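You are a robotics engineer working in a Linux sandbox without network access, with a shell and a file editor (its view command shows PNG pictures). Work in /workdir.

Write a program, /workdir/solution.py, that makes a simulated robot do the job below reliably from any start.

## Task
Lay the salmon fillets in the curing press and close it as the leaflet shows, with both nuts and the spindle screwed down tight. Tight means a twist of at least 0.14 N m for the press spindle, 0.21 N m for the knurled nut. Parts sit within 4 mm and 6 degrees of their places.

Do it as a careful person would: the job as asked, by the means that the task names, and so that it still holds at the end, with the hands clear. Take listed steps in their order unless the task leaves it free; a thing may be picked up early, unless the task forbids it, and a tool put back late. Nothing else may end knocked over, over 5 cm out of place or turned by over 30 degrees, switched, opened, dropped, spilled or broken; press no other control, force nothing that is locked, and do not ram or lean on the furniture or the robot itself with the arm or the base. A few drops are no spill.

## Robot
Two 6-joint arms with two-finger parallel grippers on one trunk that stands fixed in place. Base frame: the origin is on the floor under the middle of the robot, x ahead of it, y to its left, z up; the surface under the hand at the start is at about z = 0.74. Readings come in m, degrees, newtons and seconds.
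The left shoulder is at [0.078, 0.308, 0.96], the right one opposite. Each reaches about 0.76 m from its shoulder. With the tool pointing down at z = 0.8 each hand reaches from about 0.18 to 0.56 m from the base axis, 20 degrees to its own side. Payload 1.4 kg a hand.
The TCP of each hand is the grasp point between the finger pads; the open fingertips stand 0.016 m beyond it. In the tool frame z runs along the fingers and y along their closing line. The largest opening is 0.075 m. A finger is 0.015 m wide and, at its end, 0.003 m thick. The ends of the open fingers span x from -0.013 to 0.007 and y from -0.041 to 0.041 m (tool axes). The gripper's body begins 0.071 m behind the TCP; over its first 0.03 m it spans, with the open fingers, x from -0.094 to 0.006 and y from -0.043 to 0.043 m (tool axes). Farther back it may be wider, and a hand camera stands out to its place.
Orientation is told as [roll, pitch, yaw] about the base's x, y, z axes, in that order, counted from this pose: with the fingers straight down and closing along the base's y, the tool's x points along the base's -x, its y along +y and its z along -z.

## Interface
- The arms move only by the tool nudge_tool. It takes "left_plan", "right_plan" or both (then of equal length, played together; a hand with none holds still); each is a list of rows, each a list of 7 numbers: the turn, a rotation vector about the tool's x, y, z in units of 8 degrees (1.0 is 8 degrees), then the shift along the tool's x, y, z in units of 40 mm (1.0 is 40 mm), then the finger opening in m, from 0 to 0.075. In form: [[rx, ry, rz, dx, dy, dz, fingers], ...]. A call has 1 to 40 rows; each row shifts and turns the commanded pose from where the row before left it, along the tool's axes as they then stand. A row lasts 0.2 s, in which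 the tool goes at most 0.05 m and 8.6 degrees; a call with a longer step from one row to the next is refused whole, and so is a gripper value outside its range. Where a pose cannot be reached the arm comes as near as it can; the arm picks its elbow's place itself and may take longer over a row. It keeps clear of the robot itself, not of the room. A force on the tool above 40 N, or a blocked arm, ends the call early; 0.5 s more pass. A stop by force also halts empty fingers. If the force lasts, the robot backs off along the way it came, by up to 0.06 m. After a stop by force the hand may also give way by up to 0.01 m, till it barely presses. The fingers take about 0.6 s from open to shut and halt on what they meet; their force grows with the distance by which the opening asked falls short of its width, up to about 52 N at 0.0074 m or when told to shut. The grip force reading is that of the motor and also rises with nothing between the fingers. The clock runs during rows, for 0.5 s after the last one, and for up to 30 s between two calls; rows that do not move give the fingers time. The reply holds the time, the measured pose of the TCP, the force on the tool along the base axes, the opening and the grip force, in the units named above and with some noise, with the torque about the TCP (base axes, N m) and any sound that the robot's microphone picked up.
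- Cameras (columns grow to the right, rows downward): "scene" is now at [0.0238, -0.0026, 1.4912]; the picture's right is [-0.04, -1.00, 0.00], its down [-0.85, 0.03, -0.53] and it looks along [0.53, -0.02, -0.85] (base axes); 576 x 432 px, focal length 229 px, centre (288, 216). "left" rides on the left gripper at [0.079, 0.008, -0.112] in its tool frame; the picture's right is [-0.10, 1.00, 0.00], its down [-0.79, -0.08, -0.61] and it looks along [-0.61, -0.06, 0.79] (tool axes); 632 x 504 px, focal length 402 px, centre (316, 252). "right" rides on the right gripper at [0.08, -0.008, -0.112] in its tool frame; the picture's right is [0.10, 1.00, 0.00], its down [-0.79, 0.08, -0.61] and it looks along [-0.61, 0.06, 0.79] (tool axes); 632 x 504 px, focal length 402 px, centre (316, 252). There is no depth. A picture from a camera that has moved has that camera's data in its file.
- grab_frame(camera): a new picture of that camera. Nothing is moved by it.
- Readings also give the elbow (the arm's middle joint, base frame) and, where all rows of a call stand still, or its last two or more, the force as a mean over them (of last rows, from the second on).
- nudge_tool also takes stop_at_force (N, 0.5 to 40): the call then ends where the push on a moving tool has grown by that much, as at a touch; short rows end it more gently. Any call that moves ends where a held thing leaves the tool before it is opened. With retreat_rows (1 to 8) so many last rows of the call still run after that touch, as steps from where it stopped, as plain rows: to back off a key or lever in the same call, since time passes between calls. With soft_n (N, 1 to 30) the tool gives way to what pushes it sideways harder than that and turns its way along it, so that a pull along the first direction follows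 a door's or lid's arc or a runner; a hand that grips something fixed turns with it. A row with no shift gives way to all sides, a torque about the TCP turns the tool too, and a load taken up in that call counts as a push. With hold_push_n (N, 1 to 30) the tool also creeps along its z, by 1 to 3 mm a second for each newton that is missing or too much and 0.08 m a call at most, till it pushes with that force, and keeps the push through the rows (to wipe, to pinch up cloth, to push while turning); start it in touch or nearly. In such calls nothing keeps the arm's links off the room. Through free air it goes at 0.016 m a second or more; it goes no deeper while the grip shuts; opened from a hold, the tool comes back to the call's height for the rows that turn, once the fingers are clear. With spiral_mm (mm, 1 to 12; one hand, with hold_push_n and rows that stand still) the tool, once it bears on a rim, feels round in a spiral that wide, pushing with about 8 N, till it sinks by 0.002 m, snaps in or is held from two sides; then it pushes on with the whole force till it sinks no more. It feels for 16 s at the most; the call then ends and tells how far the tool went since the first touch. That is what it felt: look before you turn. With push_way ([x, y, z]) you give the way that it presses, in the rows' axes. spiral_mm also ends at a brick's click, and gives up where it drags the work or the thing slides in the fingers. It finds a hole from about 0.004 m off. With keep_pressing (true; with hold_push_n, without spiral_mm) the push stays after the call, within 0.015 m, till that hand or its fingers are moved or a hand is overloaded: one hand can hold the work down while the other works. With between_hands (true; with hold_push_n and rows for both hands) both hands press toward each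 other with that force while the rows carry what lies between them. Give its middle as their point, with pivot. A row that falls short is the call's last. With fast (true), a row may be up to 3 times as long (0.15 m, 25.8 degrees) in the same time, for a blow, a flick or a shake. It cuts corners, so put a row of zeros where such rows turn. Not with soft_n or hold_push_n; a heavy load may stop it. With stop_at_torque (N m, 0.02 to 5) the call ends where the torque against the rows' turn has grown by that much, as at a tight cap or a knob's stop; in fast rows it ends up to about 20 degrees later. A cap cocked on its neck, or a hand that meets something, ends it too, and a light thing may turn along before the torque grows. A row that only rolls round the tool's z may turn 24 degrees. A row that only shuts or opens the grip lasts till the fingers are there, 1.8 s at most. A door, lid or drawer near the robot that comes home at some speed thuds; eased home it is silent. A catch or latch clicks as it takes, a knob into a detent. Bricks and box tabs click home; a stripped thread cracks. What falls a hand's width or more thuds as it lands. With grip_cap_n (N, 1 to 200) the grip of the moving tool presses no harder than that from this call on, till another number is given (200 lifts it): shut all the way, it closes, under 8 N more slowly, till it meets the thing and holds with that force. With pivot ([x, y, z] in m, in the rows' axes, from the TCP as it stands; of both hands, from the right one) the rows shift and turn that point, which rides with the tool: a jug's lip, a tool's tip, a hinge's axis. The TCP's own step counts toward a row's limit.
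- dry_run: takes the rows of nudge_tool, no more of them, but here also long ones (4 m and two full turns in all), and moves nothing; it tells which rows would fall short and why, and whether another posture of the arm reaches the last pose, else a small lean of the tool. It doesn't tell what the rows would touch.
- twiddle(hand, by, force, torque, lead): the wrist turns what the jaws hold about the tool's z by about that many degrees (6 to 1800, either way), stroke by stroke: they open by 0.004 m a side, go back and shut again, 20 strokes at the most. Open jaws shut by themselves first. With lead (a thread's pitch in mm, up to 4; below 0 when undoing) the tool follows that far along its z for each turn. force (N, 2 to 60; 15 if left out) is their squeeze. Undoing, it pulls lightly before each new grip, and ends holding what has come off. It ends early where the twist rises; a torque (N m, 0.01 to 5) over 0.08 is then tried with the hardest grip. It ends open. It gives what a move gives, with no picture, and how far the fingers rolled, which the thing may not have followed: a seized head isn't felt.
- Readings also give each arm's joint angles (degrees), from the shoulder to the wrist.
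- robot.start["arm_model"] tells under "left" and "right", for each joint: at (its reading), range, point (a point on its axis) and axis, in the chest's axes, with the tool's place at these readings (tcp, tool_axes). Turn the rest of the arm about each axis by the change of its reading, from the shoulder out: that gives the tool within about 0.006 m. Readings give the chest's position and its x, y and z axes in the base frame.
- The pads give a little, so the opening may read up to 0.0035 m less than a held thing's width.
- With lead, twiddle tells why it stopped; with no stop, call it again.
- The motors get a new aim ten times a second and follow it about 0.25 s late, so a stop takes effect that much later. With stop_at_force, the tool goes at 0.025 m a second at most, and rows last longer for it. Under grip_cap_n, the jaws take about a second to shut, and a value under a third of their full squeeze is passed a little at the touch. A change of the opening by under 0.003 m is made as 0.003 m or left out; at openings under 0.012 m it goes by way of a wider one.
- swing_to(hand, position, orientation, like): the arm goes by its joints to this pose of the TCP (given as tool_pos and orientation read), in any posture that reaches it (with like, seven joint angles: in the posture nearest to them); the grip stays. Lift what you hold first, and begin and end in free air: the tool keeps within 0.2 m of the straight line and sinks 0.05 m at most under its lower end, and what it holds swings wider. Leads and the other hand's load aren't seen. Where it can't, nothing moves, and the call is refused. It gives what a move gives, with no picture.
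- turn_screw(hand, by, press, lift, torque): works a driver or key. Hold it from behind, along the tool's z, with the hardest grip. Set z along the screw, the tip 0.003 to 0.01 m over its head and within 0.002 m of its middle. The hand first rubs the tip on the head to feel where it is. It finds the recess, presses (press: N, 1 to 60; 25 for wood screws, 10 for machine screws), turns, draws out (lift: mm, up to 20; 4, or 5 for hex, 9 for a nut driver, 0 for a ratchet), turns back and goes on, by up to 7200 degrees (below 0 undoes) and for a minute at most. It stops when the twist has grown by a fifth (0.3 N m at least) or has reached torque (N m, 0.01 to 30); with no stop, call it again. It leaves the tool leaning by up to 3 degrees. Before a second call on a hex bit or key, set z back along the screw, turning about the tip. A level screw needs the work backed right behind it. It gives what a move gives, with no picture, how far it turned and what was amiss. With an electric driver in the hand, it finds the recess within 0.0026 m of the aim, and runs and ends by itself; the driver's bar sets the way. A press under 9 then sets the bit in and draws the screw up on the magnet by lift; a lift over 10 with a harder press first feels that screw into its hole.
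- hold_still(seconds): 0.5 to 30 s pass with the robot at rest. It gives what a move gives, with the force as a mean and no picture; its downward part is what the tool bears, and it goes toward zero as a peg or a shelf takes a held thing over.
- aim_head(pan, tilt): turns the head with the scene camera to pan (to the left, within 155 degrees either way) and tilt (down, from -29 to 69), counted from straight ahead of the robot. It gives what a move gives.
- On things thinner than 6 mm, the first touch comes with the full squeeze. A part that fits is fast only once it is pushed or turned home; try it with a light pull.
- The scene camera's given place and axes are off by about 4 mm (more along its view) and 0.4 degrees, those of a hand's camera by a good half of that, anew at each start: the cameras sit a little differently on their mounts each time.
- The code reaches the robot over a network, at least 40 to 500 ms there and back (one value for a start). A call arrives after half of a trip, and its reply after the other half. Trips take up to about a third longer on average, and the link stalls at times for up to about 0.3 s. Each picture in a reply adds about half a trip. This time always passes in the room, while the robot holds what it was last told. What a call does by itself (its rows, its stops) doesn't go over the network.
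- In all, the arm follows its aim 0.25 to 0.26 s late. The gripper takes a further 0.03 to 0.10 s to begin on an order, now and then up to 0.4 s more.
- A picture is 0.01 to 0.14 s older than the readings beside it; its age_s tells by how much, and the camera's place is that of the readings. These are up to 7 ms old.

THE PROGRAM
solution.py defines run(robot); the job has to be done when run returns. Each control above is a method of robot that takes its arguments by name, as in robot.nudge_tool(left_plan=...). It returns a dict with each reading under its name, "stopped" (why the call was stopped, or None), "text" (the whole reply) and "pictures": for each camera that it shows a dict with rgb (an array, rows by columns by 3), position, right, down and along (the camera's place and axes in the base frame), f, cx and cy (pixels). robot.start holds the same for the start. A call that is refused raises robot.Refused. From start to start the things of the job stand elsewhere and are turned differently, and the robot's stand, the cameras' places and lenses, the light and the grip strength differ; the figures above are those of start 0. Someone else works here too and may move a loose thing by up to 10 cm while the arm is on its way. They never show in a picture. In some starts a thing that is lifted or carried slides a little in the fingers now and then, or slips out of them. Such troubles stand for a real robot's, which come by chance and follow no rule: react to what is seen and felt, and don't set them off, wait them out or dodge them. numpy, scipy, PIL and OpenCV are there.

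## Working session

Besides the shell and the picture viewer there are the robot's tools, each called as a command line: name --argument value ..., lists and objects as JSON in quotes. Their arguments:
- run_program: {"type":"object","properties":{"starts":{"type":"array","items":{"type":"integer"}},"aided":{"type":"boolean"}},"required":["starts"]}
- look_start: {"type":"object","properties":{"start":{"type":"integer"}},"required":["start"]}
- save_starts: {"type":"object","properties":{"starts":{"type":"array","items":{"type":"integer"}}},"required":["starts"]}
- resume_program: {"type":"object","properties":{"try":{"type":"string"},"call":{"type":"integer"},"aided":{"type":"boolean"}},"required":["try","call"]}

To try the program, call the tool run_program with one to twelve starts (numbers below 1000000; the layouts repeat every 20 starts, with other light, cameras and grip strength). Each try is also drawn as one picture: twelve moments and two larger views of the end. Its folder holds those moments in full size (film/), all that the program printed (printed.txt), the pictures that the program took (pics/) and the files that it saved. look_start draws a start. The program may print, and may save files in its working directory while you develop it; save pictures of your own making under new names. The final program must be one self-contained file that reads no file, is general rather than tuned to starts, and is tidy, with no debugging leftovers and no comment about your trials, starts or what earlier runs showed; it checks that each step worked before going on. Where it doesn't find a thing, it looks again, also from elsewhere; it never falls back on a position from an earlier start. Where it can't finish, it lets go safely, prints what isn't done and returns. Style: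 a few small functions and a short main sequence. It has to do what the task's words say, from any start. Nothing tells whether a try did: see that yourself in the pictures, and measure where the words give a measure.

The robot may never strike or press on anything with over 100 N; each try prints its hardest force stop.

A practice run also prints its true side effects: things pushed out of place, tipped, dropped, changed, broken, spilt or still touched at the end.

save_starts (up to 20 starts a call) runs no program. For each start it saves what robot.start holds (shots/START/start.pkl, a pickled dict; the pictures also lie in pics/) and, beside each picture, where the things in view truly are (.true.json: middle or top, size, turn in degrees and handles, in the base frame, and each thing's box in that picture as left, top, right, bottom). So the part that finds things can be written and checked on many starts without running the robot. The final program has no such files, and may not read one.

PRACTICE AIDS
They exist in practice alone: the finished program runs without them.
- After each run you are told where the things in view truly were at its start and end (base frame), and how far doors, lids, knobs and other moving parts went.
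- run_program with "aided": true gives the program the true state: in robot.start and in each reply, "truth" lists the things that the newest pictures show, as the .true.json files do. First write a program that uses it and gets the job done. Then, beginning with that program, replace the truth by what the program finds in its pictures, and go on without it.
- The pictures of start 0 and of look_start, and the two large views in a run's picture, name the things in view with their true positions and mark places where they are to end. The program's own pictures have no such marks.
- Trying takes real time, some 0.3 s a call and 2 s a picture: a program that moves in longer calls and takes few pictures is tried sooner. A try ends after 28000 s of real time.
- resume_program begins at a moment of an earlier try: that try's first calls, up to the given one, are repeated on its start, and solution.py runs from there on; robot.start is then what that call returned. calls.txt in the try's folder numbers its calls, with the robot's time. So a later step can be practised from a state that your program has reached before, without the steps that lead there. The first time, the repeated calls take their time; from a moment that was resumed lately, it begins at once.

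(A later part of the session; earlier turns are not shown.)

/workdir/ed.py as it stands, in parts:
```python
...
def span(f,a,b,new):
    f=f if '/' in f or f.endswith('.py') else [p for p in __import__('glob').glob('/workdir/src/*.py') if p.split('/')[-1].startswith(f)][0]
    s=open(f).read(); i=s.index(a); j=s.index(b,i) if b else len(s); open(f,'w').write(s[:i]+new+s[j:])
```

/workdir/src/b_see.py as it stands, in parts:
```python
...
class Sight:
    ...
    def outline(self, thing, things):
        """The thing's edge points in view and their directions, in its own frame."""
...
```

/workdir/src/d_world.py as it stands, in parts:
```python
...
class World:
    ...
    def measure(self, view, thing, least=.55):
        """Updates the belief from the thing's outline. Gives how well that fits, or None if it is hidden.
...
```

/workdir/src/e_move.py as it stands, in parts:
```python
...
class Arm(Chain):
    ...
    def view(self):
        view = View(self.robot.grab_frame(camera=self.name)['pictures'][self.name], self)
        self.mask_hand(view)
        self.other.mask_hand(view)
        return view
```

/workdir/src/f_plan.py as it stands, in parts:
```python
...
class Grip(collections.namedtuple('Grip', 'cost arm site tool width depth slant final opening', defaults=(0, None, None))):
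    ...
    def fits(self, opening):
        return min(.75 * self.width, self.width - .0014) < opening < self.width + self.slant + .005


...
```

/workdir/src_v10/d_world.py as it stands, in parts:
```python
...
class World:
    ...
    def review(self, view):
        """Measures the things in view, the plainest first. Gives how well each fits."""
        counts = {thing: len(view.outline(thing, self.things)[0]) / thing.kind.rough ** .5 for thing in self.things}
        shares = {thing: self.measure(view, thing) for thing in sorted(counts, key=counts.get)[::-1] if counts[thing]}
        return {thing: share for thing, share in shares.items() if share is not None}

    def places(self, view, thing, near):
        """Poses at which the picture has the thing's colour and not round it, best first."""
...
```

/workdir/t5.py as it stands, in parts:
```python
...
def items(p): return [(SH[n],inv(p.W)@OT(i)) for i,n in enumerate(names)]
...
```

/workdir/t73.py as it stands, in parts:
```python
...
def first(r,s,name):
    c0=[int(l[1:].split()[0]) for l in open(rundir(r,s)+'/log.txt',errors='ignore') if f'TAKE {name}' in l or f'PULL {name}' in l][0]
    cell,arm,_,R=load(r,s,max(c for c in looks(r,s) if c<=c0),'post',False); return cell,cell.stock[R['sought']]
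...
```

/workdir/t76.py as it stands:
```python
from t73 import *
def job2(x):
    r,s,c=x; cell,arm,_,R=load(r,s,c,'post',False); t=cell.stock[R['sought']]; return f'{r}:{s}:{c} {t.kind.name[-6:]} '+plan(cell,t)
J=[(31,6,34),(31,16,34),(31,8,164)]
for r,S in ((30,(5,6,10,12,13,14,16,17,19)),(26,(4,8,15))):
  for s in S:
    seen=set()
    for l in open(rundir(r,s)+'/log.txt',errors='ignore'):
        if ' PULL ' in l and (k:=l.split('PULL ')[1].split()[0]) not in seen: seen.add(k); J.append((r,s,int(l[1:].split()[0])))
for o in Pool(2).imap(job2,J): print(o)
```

```bash
cd /workdir && (timeout 570 python3 t73.py | cut -c1-170)
```

```text
6 spindl None 0 r0.71: pull z17 [-27.  24.] t65 | r c5 w15 t58 s-0 o37 >74 | PUT r c0 w47 t-0 s-0 o69 4s
16 spindl None 0 r0.68: l c5 w15 t58 s-0 o22 >74 | PUT l c0 w47 t0 s-0 o69 3s
17 spindl None 0 r0.73: r c4 w15 t58 s0 o37 >74 | PUT r c1 w47 t20 s0 o69 3s
18 spindl None 0 r0.74: r c5 w15 t62 s-15 o43 >74 | PUT r c0 w47 t10 s0 o69 3s
13 spindl None 0 r0.65: r c4 w15 t50 s-15 o43 >74 | PUT r c0 w47 t0 s-0 o69 3s
4 spindl None 0 r0.63: r c1 w12 t45 s0 o34 >74 | PUT r c0 w47 t-0 s0 o69 3s
8 spindl None 0 r0.61: r c1 w12 t38 s-0 o24 >74 | PUT r c0 w47 t10 s0 o69 3s
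14 spindl None 0 r0.63: r c3 w15 t38 s0 o37 >74 | PUT r c0 w47 t10 s0 o69 3s
3 spindl None 0 r0.56: r c2 w12 t38 s-15 o40 >74 | PUT r c0 w47 t20 s0 o69 3s
11 spindl 0 0 r0.49: r c2 w12 t65 s0 o34 >74 | PUT l c0 w47 t10 s0 o69 3s
10 spindl 0 0 r0.45: r c2 w12 t65 s0 o34 >74 | PUT r c0 w47 t-0 s-0 o69 3s
7 spindl 0 0 r0.63: r c2 w12 t65 s-0 o34 >74 | PUT r c0 w47 t0 s0 o60 3s
5 nut 0 0 r0.56: r c8 w30 t30 s0 o52 >90 | PUT r c1 w30 t-0 s0 o52 4s
7 nut 0 90 r0.35: PUT r c1 w30 t-0 s0 o52 1s
10 nut 0 180 r0.39: r c2 w30 t50 s0 o52 >0 | PUT r c0 w30 t20 s-0 o43 4s
12 nut 0 250 r0.42: r c1 w30 t45 s0 o52 >0 | PUT r c1 w30 t30 s-0 o43 4s
5 nut 1 0 r0.57: r c10 w30 t45 s-0 o43 >90 | PUT r c1 w30 t-0 s-0 o52 3s
14 nut 1 0 r0.62: r c11 w30 t45 s-0 o43 >90 | PUT r c1 w30 t-15 s-0 o52 4s
5 cap 1 0 r0.70: pull z14 [-75. -28.] t57 | r c10 w37 t45 s-0 o59 >90 | PUT r c1 w37 t-15 s-0 o59 5s
7 collar 0 30 r0.47: PUT l c3 w28 t-0 s0 o50 1s
```

```bash
cd /workdir && (timeout 570 python3 t76.py | cut -c1-170)
```

```text
31:6:34 pindle pull z18 [-26.  24.] t65 | r c6 w15 t54 s-15 o43 >74 | PUT r c0 w47 t10 s0 o69 4s
31:16:34 pindle pull z26 [-34.  27.] t57 | r c4 w15 t50 s0 o37 >74 | PUT r c0 w47 t10 s0 o60 5s
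31:8:164 st cap the thrust cap is out of reach 1s
30:5:419 st cap pull z14 [-75. -28.] t57 | PUT r c1 w37 t38 s0 o59 3s
30:5:473 s beam pull z20 [ 118. -155.] t52 | pull z20 [-180.  -75.] t57 | PUT r c3 w38 t45 s0 o60 29s
30:6:495 s beam pull z20 [-130. -225.] t45 | PUT r c5 w38 t50 s0 o60 6s
30:6:981 pindle pull z17 [-27.  24.] t65 | r c5 w15 t58 s-0 o37 >74 | PUT r c0 w47 t-0 s-0 o69 4s
30:10:198 fillet pull z27 [-120.  -10.] t65 | r c3 w48 t38 s-15 o75 >0 | PUT l c6 w48 t20 s0 o61 9s
30:10:515 s beam pull z20 [-130. -225.] t35 | PUT r c2 w38 t38 s0 o51 7s
30:12:251  slice pull z10 [-117.  -25.] t57 | PUT r c1 w42 t45 s0 o64 2s
30:12:503 s beam pull z20 [-130. -175.] t45 | PUT r c3 w38 t50 s0 o51 6s
30:13:478 s beam pull z20 [ -87. -200.] t35 | PUT r c2 w38 t38 s0 o60 8s
30:14:447 s beam pull z20 [-250.    0.] t45 | PUT r c1 w38 t20 s0 o51 5s
30:16:1060 pindle l c5 w15 t58 s-0 o22 >74 | PUT l c0 w47 t0 s-0 o69 3s
30:17:407 st cap pull z14 [-120.   -9.] t61 | PUT r c1 w37 t30 s0 o50 2s
30:17:462 s beam pull z20 [-225.  130.] t45 | PUT l c2 w38 t38 s0 o60 7s
30:17:1029 pindle r c4 w15 t58 s0 o37 >74 | PUT r c1 w47 t20 s0 o69 3s
30:19:522 s beam pull z20 [-130. -225.] t25 | PUT r c2 w38 t20 s0 o60 7s
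26:4:599 s beam pull z21 [-130. -225.] t35 | PUT r c2 w38 t45 s0 o51 7s
26:8:526 s beam pull z20 [-125.  217.] t35 | PUT l c2 w38 t20 s0 o60 6s
```

```bash
cd /workdir && ls && wc -l src/* && cat build.sh && cat ed.py && grep -n "def review" -A45 src/d_world.py
```

```text
armdata.pkl
armfit.pkl
armfit2.pkl
armfit3.pkl
audit.py
base.py
body.pkl
build.sh
cal.py
calib.pkl
dev.py
dims.py
e1.py
e2.py
e3.py
e4.py
e5.py
ed.py
errs.py
ev.sh
finger.pkl
fits.pkl
hue.pkl
kin.py
lg.sh
lib.py
lk.py
m.sh
main0.py
mock.py
mont.py
mount.pkl
noise.pkl
nud.py
o1.txt
o2.txt
pics
poses.pkl
rec.py
rp.py
runs
shots
slips.py
solution.py
src
src_v1
src_v10
src_v2
src_v3
src_v4
src_v5
src_v6
src_v7
src_v8
src_v9
st.sh
start0
t1.py
t10.py
t11.py
t12.py
t13.py
t14.py
t15.py
t16.py
t17.py
t18.py
t19.py
t2.py
t20.py
t21.py
t22.py
t23.py
t24.py
t26.py
t27.py
t28.py
t29.py
t3.py
t30.py
t31.py
t32.py
t33.py
t34.py
t35.py
t36.py
t37.py
t38.py
t39.py
t4.py
t40.py
t41.py
t42.py
t43.npy
t43.py
t44.py
t45.py
t46.py
t47.py
t48.py
t49.py
t5.py
t50.py
t51.py
t52.py
t53.py
t54.py
t55.py
t56.py
t57.py
t58.py
t59.py
t6.py
t60.py
t61.py
t62.py
t63.py
t64.py
t65.py
t66.py
t67.py
t68.py
t69.py
t7.py
t70.py
t71.py
t72.py
t73.py
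t74.py
t75.py
t76.py
t77.py
t78.py
t79.py
t8.py
t80.py
t81.py
t82.py
t83.py
t84.py
t85.py
t86.py
t87.py
t88.py
t89.py
t9.py
t90.py
t91.py
t92.py
t93.py
t94.py
t95.py
t96.py
t97.py
tr.py
track.py
trc.py
vis.py
x0.py
x1.py
x10.py
x11.py
x12.py
x13.py
x14.py
x15.py
x2.py
x3.py
x4.py
x5.py
x6.py
x7.py
x8.py
x9.py
   270 src/a_geom.py
   260 src/b_see.py
   159 src/c_arm.py
   241 src/d_world.py
   154 src/e_move.py
   385 src/f_plan.py
   166 src/g_cell.py
   248 src/h_skill.py
   105 src/i_screw.py
   163 src/m_main.py
  2151 total
#!/bin/bash
# build.sh [experiment.py]: dev build; with "final" the plain program
cd /workdir
if [ "$1" = final ]; then cat src/*.py > solution.py; else (echo "import os; os.environ['OMP_NUM_THREADS']=os.environ['OPENBLAS_NUM_THREADS']='1'"; cat src/*.py dev.py $1) > solution.py; fi
python3 -c "import ast;ast.parse(open('solution.py').read())" && wc -l solution.py
def sub(f,a,b,n=1):
    f=f if '/' in f or f.endswith('.py') else [p for p in __import__('glob').glob('/workdir/src/*.py') if p.split('/')[-1].startswith(f)][0]
    s=open(f).read(); assert a in s,(f,a); open(f,'w').write(s.replace(a,b) if n==0 else s.replace(a,b,n))
def span(f,a,b,new):
    f=f if '/' in f or f.endswith('.py') else [p for p in __import__('glob').glob('/workdir/src/*.py') if p.split('/')[-1].startswith(f)][0]
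    s=open(f).read(); i=s.index(a); j=s.index(b,i) if b else len(s); open(f,'w').write(s[:i]+new+s[j:])
191:    def review(self, view):
192-        """Measures the things in view, the plainest and surest first. Gives how well each fits."""
193-        worth = {thing: len(view.outline(thing, self.things)[0]) / thing.kind.rough ** .5
194-                 / (1e-6 + self.belief.cov[thing.at[0], thing.at[0]] * (thing.kind is not BASE)) for thing in self.things}
195-        shares = {thing: self.measure(view, thing) for thing in sorted(worth, key=worth.get)[::-1] if worth[thing]}
196-        return {thing: share for thing, share in shares.items() if share is not None}
197-
198-    def places(self, view, thing, near):
199-        """Poses at which the picture has the thing's colour and not round it, best first."""
200-        kind = thing.kind
201-        grid = self.grid if near is None else self.grid[norm(self.grid[:, :2] - near[:2], axis=1) < .14]
202-        grid = np.c_[grid[:, :2], self.ground(grid, thing)][::1 + 2 * (kind.radius > .08)]
203-        tint = view.blank(self.tint(view, kind.colour), [
204-            t for t in self.things if t is not thing and (t.kind.colour in kind.colour or t.kind is LEAFLET)])
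205-        x, y, a, b, r, z0, z1 = kind.body
206-        z, gap = (z0 + z1) / 2, .005 + .4 * (z1 - z0)
207-        ring = skin_of((x, y, a + gap, b + gap, r + gap, z, z), a / 3)
208-        ring = np.unique(ring[kind.distance(ring) > .9 * gap], axis=0)
209-        found, stances = [], kind.stances(thing.fallen)
210-        for T in stances:
211-            def seen(spots, points):
212-                return view.sample(tint, view.project(spots[:, None] + apply(T, points))).mean(1)
213-            spots = grid[seen(grid, kind.core[:6]) > .15]
214-            score = seen(spots, kind.core) - seen(spots, ring)
215-            for _ in range(1 + 6 // len(stances)):
216-                if score.max(initial=0) > .12:
217-                    spot = spots[score.argmax()]
218-                    found.append((score.max(), shift(*spot) @ T))
219-                    score[norm(spots - spot, axis=1) < .012] = 0
220-        found.sort(key=lambda item: -item[0])
221-        return [item for item in found if item[0] > .5 * found[0][0]][:60 if kind is SPINDLE or thing.fallen and kind.tumbles else 7]
222-
223-    def find(self, view, thing, near=None, least=0):
224-        """Searches the picture for a good fit of the thing, anywhere or near a place."""
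225-        before, trials = (thing.place, self.belief.cov.copy()), []
226-        least = max(least, .4 if isinstance(view.owner, Head) else .68)
227-        for score, T in self.places(view, thing, near):
228-            self.lay(thing, T, 4, 5)
229-            outline = view.outline(thing, self.things)
230-            share, update = self.match(view, thing, outline) if len(outline[0]) >= 10 else (0, None)
231-            if share > least and score + 1.5 * share > 1.2 and not (thing.kind is SPINDLE and self.clashes(thing)):
232-                trials.append(((score + 1.5 * share - 1) * len(outline[0]) ** .5, T, update))
233-        if not trials:
234-            thing.place, self.belief.cov = before
235-            return False
236-        _, T, update = max(trials, key=lambda trial: trial[0])
```

```bash
cd /workdir && grep -n "def review" -A7 src_v10/d_world.py && python3 - <<'E'
from ed import *
span('d_world','        """Measures the things in view, the plainest and surest first','    def places','''        """Measures the things in view, the plainest first. Gives how well each fits."""
        worth = {thing: len(view.outline(thing, self.things)[0]) / thing.kind.rough ** .5 for thing in self.things}
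        shares = {thing: self.measure(view, thing) for thing in sorted(worth, key=worth.get)[::-1] if worth[thing]}
        return {thing: share for thing, share in shares.items() if share is not None}

''')
E
cp -r src src_v11; cat src/h_skill.py src/i_screw.py src/m_main.py
```

```text
191:    def review(self, view):
192-        """Measures the things in view, the plainest first. Gives how well each fits."""
193-        counts = {thing: len(view.outline(thing, self.things)[0]) / thing.kind.rough ** .5 for thing in self.things}
194-        shares = {thing: self.measure(view, thing) for thing in sorted(counts, key=counts.get)[::-1] if counts[thing]}
195-        return {thing: share for thing, share in shares.items() if share is not None}
196-
197-    def places(self, view, thing, near):
198-        """Poses at which the picture has the thing's colour and not round it, best first."""


# ---------------------------------------------------------------- taking and putting

# Soft parts are squeezed no harder than this (N). Fitted parts go on or into another with little play, laid ones lie free.
SOFT = {FILLET: 6, LEMON: 1.5, CUCUMBER: 2, SACHET: 5}
FITTED, LAID = (CAP, BEAM, COLLAR, NUT, SPINDLE), (RACK, PLATE, *SOFT)
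# How much wider than a part the fingers may open to let it go. Next to a fillet they would kick the rack,
# and from the rack the hand springs aside.
LEEWAY = collections.defaultdict(lambda: (.003, .005, .009, .014), {FILLET: (.0012,), RACK: (.003, .009, .014, .022)})
CROSS = np.array([[1, 0, 0], [-1, 0, 0], [0, 1, 0], [0, -1, 0]])
FINGERTIPS = [0, 0, .01] + .025 * CROSS
DITHER = [(0, 0), (0, 0), (.001, 0), (-.0005, .0009), (-.0005, -.0009), (-.0015, 0), (.0008, .0013), (.0008, -.0013)]


def confirm(cell, arm, thing):
    """Looks whether the thing still lies where it was. Gives how well it fits."""
    before = thing.pose
    share = cell.look(arm, thing).get(thing, 1)
    if share < .45 and not thing.carrier:
        cell.world.forget(thing)
        thing.fallen = True
        raise Trouble(f'the {thing.kind.name} is not where it was')
    if thing.kind.distance(apply(inv(before) @ thing.pose, thing.kind.skin)).max() > .008:
        raise Trouble(f'the {thing.kind.name} has moved')
    return share


def inspect(cell, thing):
    """Takes a close look at a thing, with the hand that is there already or else the one on its side."""
    arm = cell.out if norm(cell.out.tool[:3, 3] - thing.pose[:3, 3]) < .2 else cell.arms[int(thing.pose[1, 3] < cell.base.pose[1, 3])]
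    cell.park(arm.other)
    cell.out = arm
    cell.watch(arm, thing)
    return confirm(cell, arm, thing)


def approach(cell, arm, thing, tool, opening, stops=(0,)):
    """Brings the tool down to a pose that counts from the thing, with a look and a trim at some heights over it."""
    cell.go(arm, above(arm, thing.pose @ tool, HOVER), opening)
    confirm(cell, arm, thing)
    arm.trim(above(arm, thing.pose @ tool, HOVER), FINGERTIPS, .0022)
    for height in stops:
        arm.glide(above(arm, thing.pose @ tool, height), .008)
        confirm(cell, arm, thing)
        arm.trim(above(arm, thing.pose @ tool, height), FINGERTIPS, .0015)


def rise(arm, height=HOVER):
    arm.follow(climb(arm, arm.tool, arm.tool[2, 3] + height) or [arm.q], .01)


def take(cell, thing, grip):
    arm, narrow = grip.arm, grip.opening < grip.width + grip.slant + .01
    approach(cell, arm, thing, grip.tool, grip.opening, (grip.depth + .005, 0) if narrow else (0,))
    arm.shut(grip_cap_n=SOFT.get(thing.kind, 200))
    if not grip.fits(arm.width):
        arm.let_go(grip.opening)
        rise(arm)
        cell.world.unsettle(thing, 6, 10)
        raise Trouble(f'the fingers have missed the {thing.kind.name}')
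    cell.world.attach(thing, arm, grip.site)
    arm.load, arm.grip, arm.origin = thing, grip, arm.tool
    rise(arm, HOVER + .015 * (thing.kind is SPINDLE))
    check_hold(cell, arm)


def check_hold(cell, arm, witness=False):
    """Measures how the load sits in the hand; the other hand may watch too."""
    thing = arm.load
    cell.world.unsettle(thing, .3, 1.5)
    shares = [cell.look(eye).get(thing) for eye in (arm, arm.other)[:1 + witness]]
    if not arm.grip.fits(arm.width) or max([share for share in shares if share is not None], default=1) < .45:
        raise Trouble(f'the {thing.kind.name} is not in the hand as it should be')


def align(cell, arm, goal, within):
    """Brings the load to a pose, which is reckoned anew after each look."""
    thing = arm.load
    for _ in range(3):
        check_hold(cell, arm, True)
        tool, corners = goal() @ inv(thing.place), apply(thing.place, CROSS * np.maximum(thing.kind.box[1], .02))
        miss = norm(arm.miss(tool, corners), axis=1).max()
        arm.trim(tool, corners, within)
        if miss < within + .002:
            return


def release(cell, arm, z=None):
    """Opens as far as there is room and leaves the load to rest, at the height z if that is known."""
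    thing, space = arm.load, Space(cell.world, arm)
    pose, arm.load = thing.pose, None
    if z is None:
        cell.world.lay(thing, pose, 2, 3)
    else:
        cell.world.hand_over(thing, None, level(pose, z), spread((1.2, 1.2, .6), (.6, .6, 1.5)))
    gap = max(gap for gap in LEEWAY[thing.kind] if gap < .004 or space.clearances(arm.q, arm.grip.width + gap).min() > .7)
    arm.let_go(max(arm.grip.width + gap, arm.width + .0032))
    rise(arm)


def feel(cell, arm, goal, mouth, aside, depth):
    """Lines the load up over the goal and lets a point of it sink that much deeper, with a small wiggle."""
    thing = arm.load
    arm.glide(shift(z=.005) @ goal() @ inv(thing.place), .004)
    align(cell, arm, lambda: shift(*aside, .005) @ goal(), .0014)
    way = apply(goal(), mouth) - apply(thing.pose, mouth) + [*aside, 0]
    wiggle = [depth * np.array([.05 * i * np.cos(i), .05 * i * np.sin(i), -.3 - .07 * i]) for i in range(9)]
    arm.creep(apply(thing.place, mouth), way + [(0, 0, .002), (0, 0, 0), *wiggle, (0, 0, -depth)])
    cell.world.unsettle(cell.base, .7, .7)
    check_hold(cell, arm, True)


def peck(cell, arm, goal, mouth):
    """Lets a point of the load find into its fit, which it enters with the load at the goal.
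    While it still rides high, the hand tries again a little aside."""
    for aside in DITHER:
        feel(cell, arm, goal, mouth, aside, .006)
        if (apply(arm.load.pose, mouth) - apply(goal(), mouth))[2] < -.002:
            return
    raise Trouble(f'the {arm.load.kind.name} does not go on')


def sink(cell, arm, seat):
    """Lowers the load to just over its seat. Gives how high any of it has stayed."""
    thing = arm.load
    arm.glide(seat(.0025) @ inv(thing.place), .005, True)
    check_hold(cell, arm, True)
    return (apply(inv(seat(0)) @ thing.pose, thing.kind.skin) - thing.kind.skin)[:, 2].max()


def lower(cell, arm, seat, entry):
    """Lowers the load into a loose fit; where it rides on the rim, it is lifted and lined up anew."""
    thing = arm.load
    for _ in range(3):
        arm.glide(seat(entry + .006) @ inv(thing.place), .006)
        align(cell, arm, lambda: seat(entry + .006), .0013)
        if sink(cell, arm, seat) < .009:
            corners = apply(thing.place, CROSS * np.maximum(thing.kind.box[1], .02))
            arm.touching = (thing.pose - seat(0))[2, 3] < .001
            return arm.trim(seat(.0018) @ inv(thing.place), corners, .0016, .5)
    raise Trouble(f'the {thing.kind.name} does not go down')


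def thread(cell, arm, seat, entry):
    """Works the load into a close fit, the beam with one end after the other, and slides it down."""
    kind = arm.load.kind
    far = STUD_X / 1000 * (1 if arm.grip.tool[0, 3] < 0 else -1)
    for _ in range(3):
        for x in (far, -far) if kind is BEAM else (0,):
            peck(cell, arm, lambda: seat(entry) @ shift(x) @ spin('y', 2.2 * np.sign(x)) @ shift(-x), [x, 0, 0])
        if any(sink(cell, arm, seat) < least for least in (.009, .009, max(.009, entry - .007))):
            return
    raise Trouble(f'the {kind.name} does not go down')


def put(cell, arm, task):
    """Lowers the load to its seat while the other hand watches. A fillet keeps a little off the rack's handle."""
    thing = arm.load
    turn = shift(y=np.copysign(.0007, task.seat[0, 3]) * (thing.kind is FILLET)) @ arm.grip.final @ inv(arm.grip.tool)

    def seat(z):
        return shift(z=z) @ task.goal() @ turn
    cell.go(arm, seat(task.hover) @ inv(thing.place))
    check_hold(cell, arm)
    ahead = [arm.joints(seat(0) @ spin('z', turn) @ inv(thing.place)) for turn in (0, -30, -60)[:3 if thing.kind is NUT else 1]]
    arm.ahead = [q for q in ahead if q is not None]
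    cell.watch(arm.other, thing)
    arm.ahead = []
    align(cell, arm, lambda: seat(task.hover), .0025)
    q = arm.joints(seat(.002) @ inv(thing.place))
    if q is None or Space(cell.world, arm).clearances(q, arm.grip.width).min() < .3:
        raise Trouble(f'the {thing.kind.name} has shifted in the hand')
    if thing.kind is NUT:
        start_thread(cell, arm, seat)
        return release(cell, arm, thing.pose[2, 3])
    (thread if thing.kind in FITTED else lower)(cell, arm, seat, task.entry)
    release(cell, arm, seat(0)[2, 3])
    if thing.kind not in LAID:
        cell.look(arm.other)


def put_back(cell, arm):
    """Leaves the load where it was taken, to be sought anew. It goes down the way that it came up."""
    thing = arm.load
    for height in (HOVER, .1, .2, .3):
        with contextlib.suppress(Trouble):
            cell.go(arm, above(arm, arm.origin, height))
            break
    else:
        raise Trouble(f'the {arm.name} arm has no clear way')
    arm.follow((climb(arm, arm.origin, arm.tool[2, 3]) or [arm.q])[::-1], .01)
    with contextlib.suppress(Trouble):
        arm.glide(shift(z=.002) @ arm.origin, .006, True)
    release(cell, arm)
    cell.world.unsettle(thing, 6, 10)


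def set_down(cell, arm, task):
    """Lays the load on a free part of the table, or failing that back where it was taken."""
    thing = arm.load
    try:
        check_hold(cell, arm)
        spot = free_spot(cell.world, arm, task)
        cell.go(arm, above(arm, spot @ inv(thing.place), .02))
        check_hold(cell, arm)
        arm.glide(spot @ inv(thing.place), .006, True)
    except Trouble:
        if not still_held(cell, arm):
            raise
        return put_back(cell, arm)
    release(cell, arm)


def draw(cell, thing):
    """Draws a thing that cannot be gripped closer with the closed fingertips."""
    arm, catch, path, end = choose_pull(cell.world, cell.arms, thing)
    tool = inv(thing.pose) @ catch
    thing.catches.append(path[0])
    approach(cell, arm, thing, tool, 0, (.004,))
    down = shift(z=-.006 if thing.kind is BEAM else -.004) @ thing.pose @ tool
    arm.follow(arm.line(*(shift(*move) @ down for move in path - path[0])), .007, True)
    rise(arm)
    cell.world.lay(thing, end, 10, 10)
    cell.world.forget(thing)
    cell.world.find(arm.view(), thing, end[:3, 3])


def still_held(cell, arm):
    """Feels whether the load is there after a trouble; a lost one is forgotten."""
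    arm.shut()
    if not arm.holding:
        thing, arm.load = arm.load, None
        thing.fallen = True
        cell.world.lay(thing, level(thing.pose, TABLE), 10, 10)
        cell.world.forget(thing)
    return arm.holding


def empty_hands(cell, task):
    """Gets both hands empty after a trouble. A load that has reached its place stays there."""
    for arm in cell.arms:
        if arm.load and still_held(cell, arm):
            cell.look(arm)
            if task.met_by(arm.load):
                release(cell, arm, arm.load.pose[2, 3])
            else:
                set_down(cell, arm, task)


# ---------------------------------------------------------------- screwing

# A thread's travel and pitch, and the squeeze with which it is turned.
THREADS = {NUT: (.0068, .00125, 28), SPINDLE: (.0205, .004, 17)}
# The twist that the joints' friction may add to a reading.
FRICTION = .16


def swing(arm, axis, tool, start, end, touch):
    """Swings the hand about a vertical axis. Gives whether the pads have slipped on the way."""
    path = [arm.joints(axis @ spin('z', a) @ tool) for a in np.linspace(start, end, 2 + int(abs(end - start) / 4))]
    try:
        arm.follow([q for q in path if q is not None] or [arm.q], .03, touch, 2 if touch else 3, 6 if touch else 8)
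    except Trouble as trouble:
        if arm.load or 'left the tool' not in str(trouble):
            raise
        return True


def start_thread(cell, arm, seat):
    """Sets a nut on its stud and turns it on, until it withstands a light pull."""
    thing = arm.load
    for aside in DITHER:
        feel(cell, arm, lambda: seat(0), [0, 0, 0], aside, .004)
        axis = level(thing.pose, thing.pose[2, 3])
        swing(arm, shift(z=-.002) @ axis, inv(axis) @ arm.tool, 0, -55, True)
        arm.creep(thing.place[:3, 3], [(0, 0, .005)])
        cell.world.unsettle(cell.base, 1, 1)
        check_hold(cell, arm, True)
        if (thing.pose - seat(0))[2, 3] < .0015:
            return arm.creep(thing.place[:3, 3], [(0, 0, -.001)])
    raise Trouble(f'the {thing.kind.name} does not catch its thread')


def widest_sweep(world, arms, thing, axis, travel):
    """The grip that can swing farthest round a screw, now and once that has sunk: the grip and its two end angles."""
    _, site, width, depth, _ = SITES[thing.kind][0]
    best = (0, None)
    for arm, tilt in itertools.product(arms, range(0, 61, 10)):
        space, tool = Space(world, arm, thing), site @ grip_at(depth, tilt, 0)

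        def clear(T):
            q = arm.joints(T)
            return strain(q) < 1.5 and space.clearances(q, width + .014).min() > 1.2
        good = [all(clear(shift(.003, 0, z) @ axis @ spin('z', a) @ tool) for z in (.015, -travel)) for a in range(0, 360, 10)]
        runs = [list(run) for ok, run in itertools.groupby(range(-360, 360, 10), lambda a: good[a // 10]) if ok]
        for run in runs:
            if (worth := min(run[-1] - run[0], 200) - tilt / 3) > best[0]:
                best = worth, (Grip(0, arm, site, tool, width, depth, opening=width + .014), run[-1], run[0])
    if best[1] is None:
        raise Trouble(f'the {thing.kind.name} cannot be turned')
    return best[1]


def stroke(arm, axis, grip, angles, squeeze, limit):
    """Grips a screw, swings on through the angles until the twist passes the limit or the pads slip,
    lets go and swings back. Gives the twist that was felt last and the angle turned."""
    arm.jaws(0, grip_cap_n=squeeze)
    try:
        if not grip.fits(arm.width):
            raise Trouble('the fingers have missed the screw')
        for a, b in zip(angles, angles[1:]):
            slipped = swing(arm, axis, grip.tool, a, b, True)
            felt = (arm.torque + np.cross((arm.tool - axis)[:3, 3], arm.force))[2]
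            if slipped or felt > limit:
                break
    finally:
        arm.let_go(grip.opening)
    b += wrap(heading((inv(axis) @ arm.tool @ inv(grip.tool))[:3, 0]) - b)
    swing(arm, axis, grip.tool, b, angles[0], False)
    return felt, angles[0] - b


def tighten(cell, task):
    """Turns a screw down. The squeeze sets the twist at which the pads slip on it,
    so it is tight when it has stopped sinking and that twist is felt."""
    thing, world = task.thing, cell.world
    travel, pitch, squeeze = THREADS[thing.kind]

    def axis():
        return shift(z=(thing.pose - task.goal())[2, 3]) @ task.goal()

    def height():
        world.belief.widen(thing, spread((0, 0, 1), (0, 0, 10)))
        world.unsettle(cell.base, .5, .5)
        cell.look(arm)
        return (thing.pose - task.goal())[2, 3]
    grip, start, end = widest_sweep(world, cell.arms, thing, axis(), max(0, travel + (axis() - task.goal())[2, 3]))
    arm, limit, firm = grip.arm, task.torque + FRICTION, 0
    approach(cell, arm, thing, inv(thing.pose) @ axis() @ spin('z', start) @ grip.tool, grip.opening)
    z = height()
    for _ in range(8 + round(2 * travel / pitch * 360 / (start - end))):
        arm.trim(axis() @ spin('z', start) @ grip.tool, FINGERTIPS, .0018)
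        near = z + travel < pitch * (start - end) / 360 + .001
        felt, turned = stroke(arm, axis(), grip, np.linspace(start, end, 2 + near * (start - end) // 40), squeeze, limit)
        thing.place = thing.place @ spin('z', -turned * (felt < limit))
        before, z = z, height()
        still = z < -travel / 2 and before - z < .0003 + .3 * pitch * turned / 360
        firm = firm + (felt > limit) if still else 0
        if firm == 2:
            return rise(arm)
        squeeze *= 1.1 if still and felt < limit else 1
    raise Trouble(f'the {thing.kind.name} does not get tight')


# ---------------------------------------------------------------- the job

class Task:
    """A part's seat on its support (mm), the height over it at which the part enters, how closely it is laid,
    and the twist that it needs. A screw's seat is where its thread begins."""

    def __init__(self, kind, support, x, y, z, turn=0, entry=0, within=2.8, torque=0, under=()):
        self.kind, self.support, self.seat = kind, support, shift(x / 1000, y / 1000, z / 1000) @ spin('z', turn)
        self.entry, self.hover, self.within = entry / 1000, max(entry + 15, 30) / 1000, within / 1000
        self.torque, self.under, self.thing, self.tried = torque, under, None, []

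    def goal(self):
        return self.support.pose @ self.seat

    def tolerance(self, again=False):
        """How far off its seat the part may be left. The margin for errors of sight and for nudges
        shrinks with each attempt, and when the part is checked again."""
        first = self.within + .0003 * max(0, len(self.tried) - 1)
        return min(.004, max(first + .0004, .0033 if self.kind in LAID else .004) if again else first)

    def reopen(self, world):
        """Counts the part as loose again, and gives it."""
        thing, self.thing = self.thing, None
        if thing:
            world.hand_over(thing, None, thing.pose, spread(1, 1))
        return thing

    def met_by(self, thing, within=.003):
        """Whether the thing is in this place. A fitted part is when it has come down."""
        off = inv(self.goal()) @ thing.pose
        height = max(off[2, 3], 0) if self.torque else abs(off[2, 3])
        turn = wrap(heading(off[:3, 0]), 180) * (self.kind.period == 180)
        return norm(off[:2, 3]) < within * (1 + (self.kind in FITTED)) and height < within and abs(turn) < 4.5 and lean(off) < 5


def leaflet(cell):
    """The leaflet's parts in their order, in groups of those that may nudge each other."""
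    base, plate = cell.base, cell.stock[STOCK.index(PLATE)]
    filling = [Task(SACHET, base, 0, 0, 36, 90, within=2.3), *(Task(FILLET, base, end * 46, 0, 36, 90, 18) for end in ENDS)]
    cap = Task(CAP, plate, 0, 0, 17.5, entry=8.5)
    return [[Task(DISH, base, 0, 0, 24, entry=6)],
            [Task(RACK, base, 0, 0, 28, entry=32, within=2, under=filling), *filling],
            [Task(kind, base, x, y, 62) for kind, x, y in
             ((CUCUMBER, 46, -23), (LEMON, -46, -23), (LEMON, 46, 23), (CUCUMBER, -46, 23))],
            [Task(PLATE, base, 0, 0, 72, entry=14, within=2, under=[cap]), cap],
            [Task(BEAM, base, 0, 0, 128.2, entry=36)],
            [Task(COLLAR, base, end * STUD_X, 0, 148.2, entry=16) for end in ENDS],
            [Task(NUT, base, end * STUD_X, 0, 164, torque=.21) for end in ENDS],
            [Task(SPINDLE, base, 0, 0, 128.2, entry=21, torque=.14)]]


def advance(cell, thing, task):
    """Puts the thing in its place, or if no grip allows that, somewhere handier."""
    world, pose = cell.world, thing.pose
    if grip := choose(world, thing, pose, placings(world, cell.arms, thing, pose, task)):
        take(cell, thing, grip)
        task.tried.append((grip.arm, grip.final))
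        put(cell, grip.arm, task)
    elif grip := choose(world, thing, pose, grips(cell.arms, thing.kind, pose, True)):
        take(cell, thing, grip)
        set_down(cell, grip.arm, task)
    elif pose[2, 3] < TABLE + .02:
        draw(cell, thing)
    else:
        task.tried.append((None, None))
        raise Trouble(f'the {thing.kind.name} cannot be gripped')


def withdraw(cell, task):
    """Takes a part out of the press again and lays it on the table."""
    thing = task.reopen(cell.world)
    for _ in range(4):
        if thing in cell.world.things and not thing.held and norm((thing.pose - task.goal())[:2, 3]) < .05:
            with contextlib.suppress(Trouble):
                if grip := choose(cell.world, thing, thing.pose, grips(cell.arms, thing.kind, thing.pose)):
                    take(cell, thing, grip)
        with contextlib.suppress(Trouble):
            empty_hands(cell, task)


def examine(cell, task, thing):
    """Takes a close look at a part, and gives how well it fits. One that lies flat about its seat is measured afresh."""
    flat = level(thing.pose, task.goal()[2, 3])
    if task.kind in LAID and abs(apply(thing.pose - flat, task.kind.skin)).max() < .006:
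        cell.world.hand_over(thing, thing.carrier, flat, spread((2.5, 2.5, .4), (.4, .4, 3)))
    return inspect(cell, thing)


def still_in_place(cell, task):
    """Checks a part again that was in its place. It may be half hidden or in shadow by now."""
    try:
        there = task.kind not in LAID or examine(cell, task, task.thing) > .3 or task.under
    except Trouble:
        there = True
    return there and task.met_by(task.thing, task.tolerance(True))


def install(cell, task):
    """Works at a part until a look shows it in its place. Gives whether it had to be touched."""
    if task.thing and still_in_place(cell, task):
        return False
    again = bool(task.reopen(cell.world))
    for _ in range(36):
        try:
            empty_hands(cell, task)
            thing = cell.locate(task.kind, task.goal()[:3, 3])
            share = examine(cell, task, thing)
            if task.met_by(thing, task.tolerance(again)):
                task.thing = thing
                cell.world.hand_over(thing, cell.base, thing.pose, spread(.5, .5))
                return not again
            if thing.fallen or share < .8 and thing.pose[2, 3] < TABLE + .02:
                if cell.world.find(cell.last, thing, thing.pose[:3, 3], share + .06):
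                    inspect(cell, thing)
            again = False
            for upper in task.under[::-1]:
                withdraw(cell, upper)
            advance(cell, thing, task)
        except Trouble as trouble:
            print(f'{task.kind.name}: {trouble}')
    empty_hands(cell, task)
    raise Trouble(f'the {task.kind.name} is not in its place')


def assemble(cell, group):
    """Goes round a group's parts until all have been seen in their places since one was last touched."""
    seen = 0
    for task in group * 6:
        seen = 1 if install(cell, task) else seen + 1
        if seen == len(group):
            return
    raise Trouble('the parts do not stay in their places')


def fasten(cell, task):
    """Works at a screw until it is tight."""
    for _ in range(4):
        install(cell, task)
        try:
            return tighten(cell, task)
        except Trouble as trouble:
            print(f'{task.kind.name}: {trouble}')
    raise Trouble(f'the {task.kind.name} is not tight')


def run(robot):
    cell = Cell(robot)
    groups = leaflet(cell)
    try:
        cell.survey()
        while groups:
            assemble(cell, groups[0])
            for task in groups[0]:
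                if task.torque:
                    fasten(cell, task)
            groups.pop(0)
        print('The press is packed and screwed down.')
    except Trouble as trouble:
        print(f'Stopped, as {trouble}. Not done:', ', '.join(task.kind.name for group in groups for task in group))
    with contextlib.suppress(Trouble):
        cell.clear()
```

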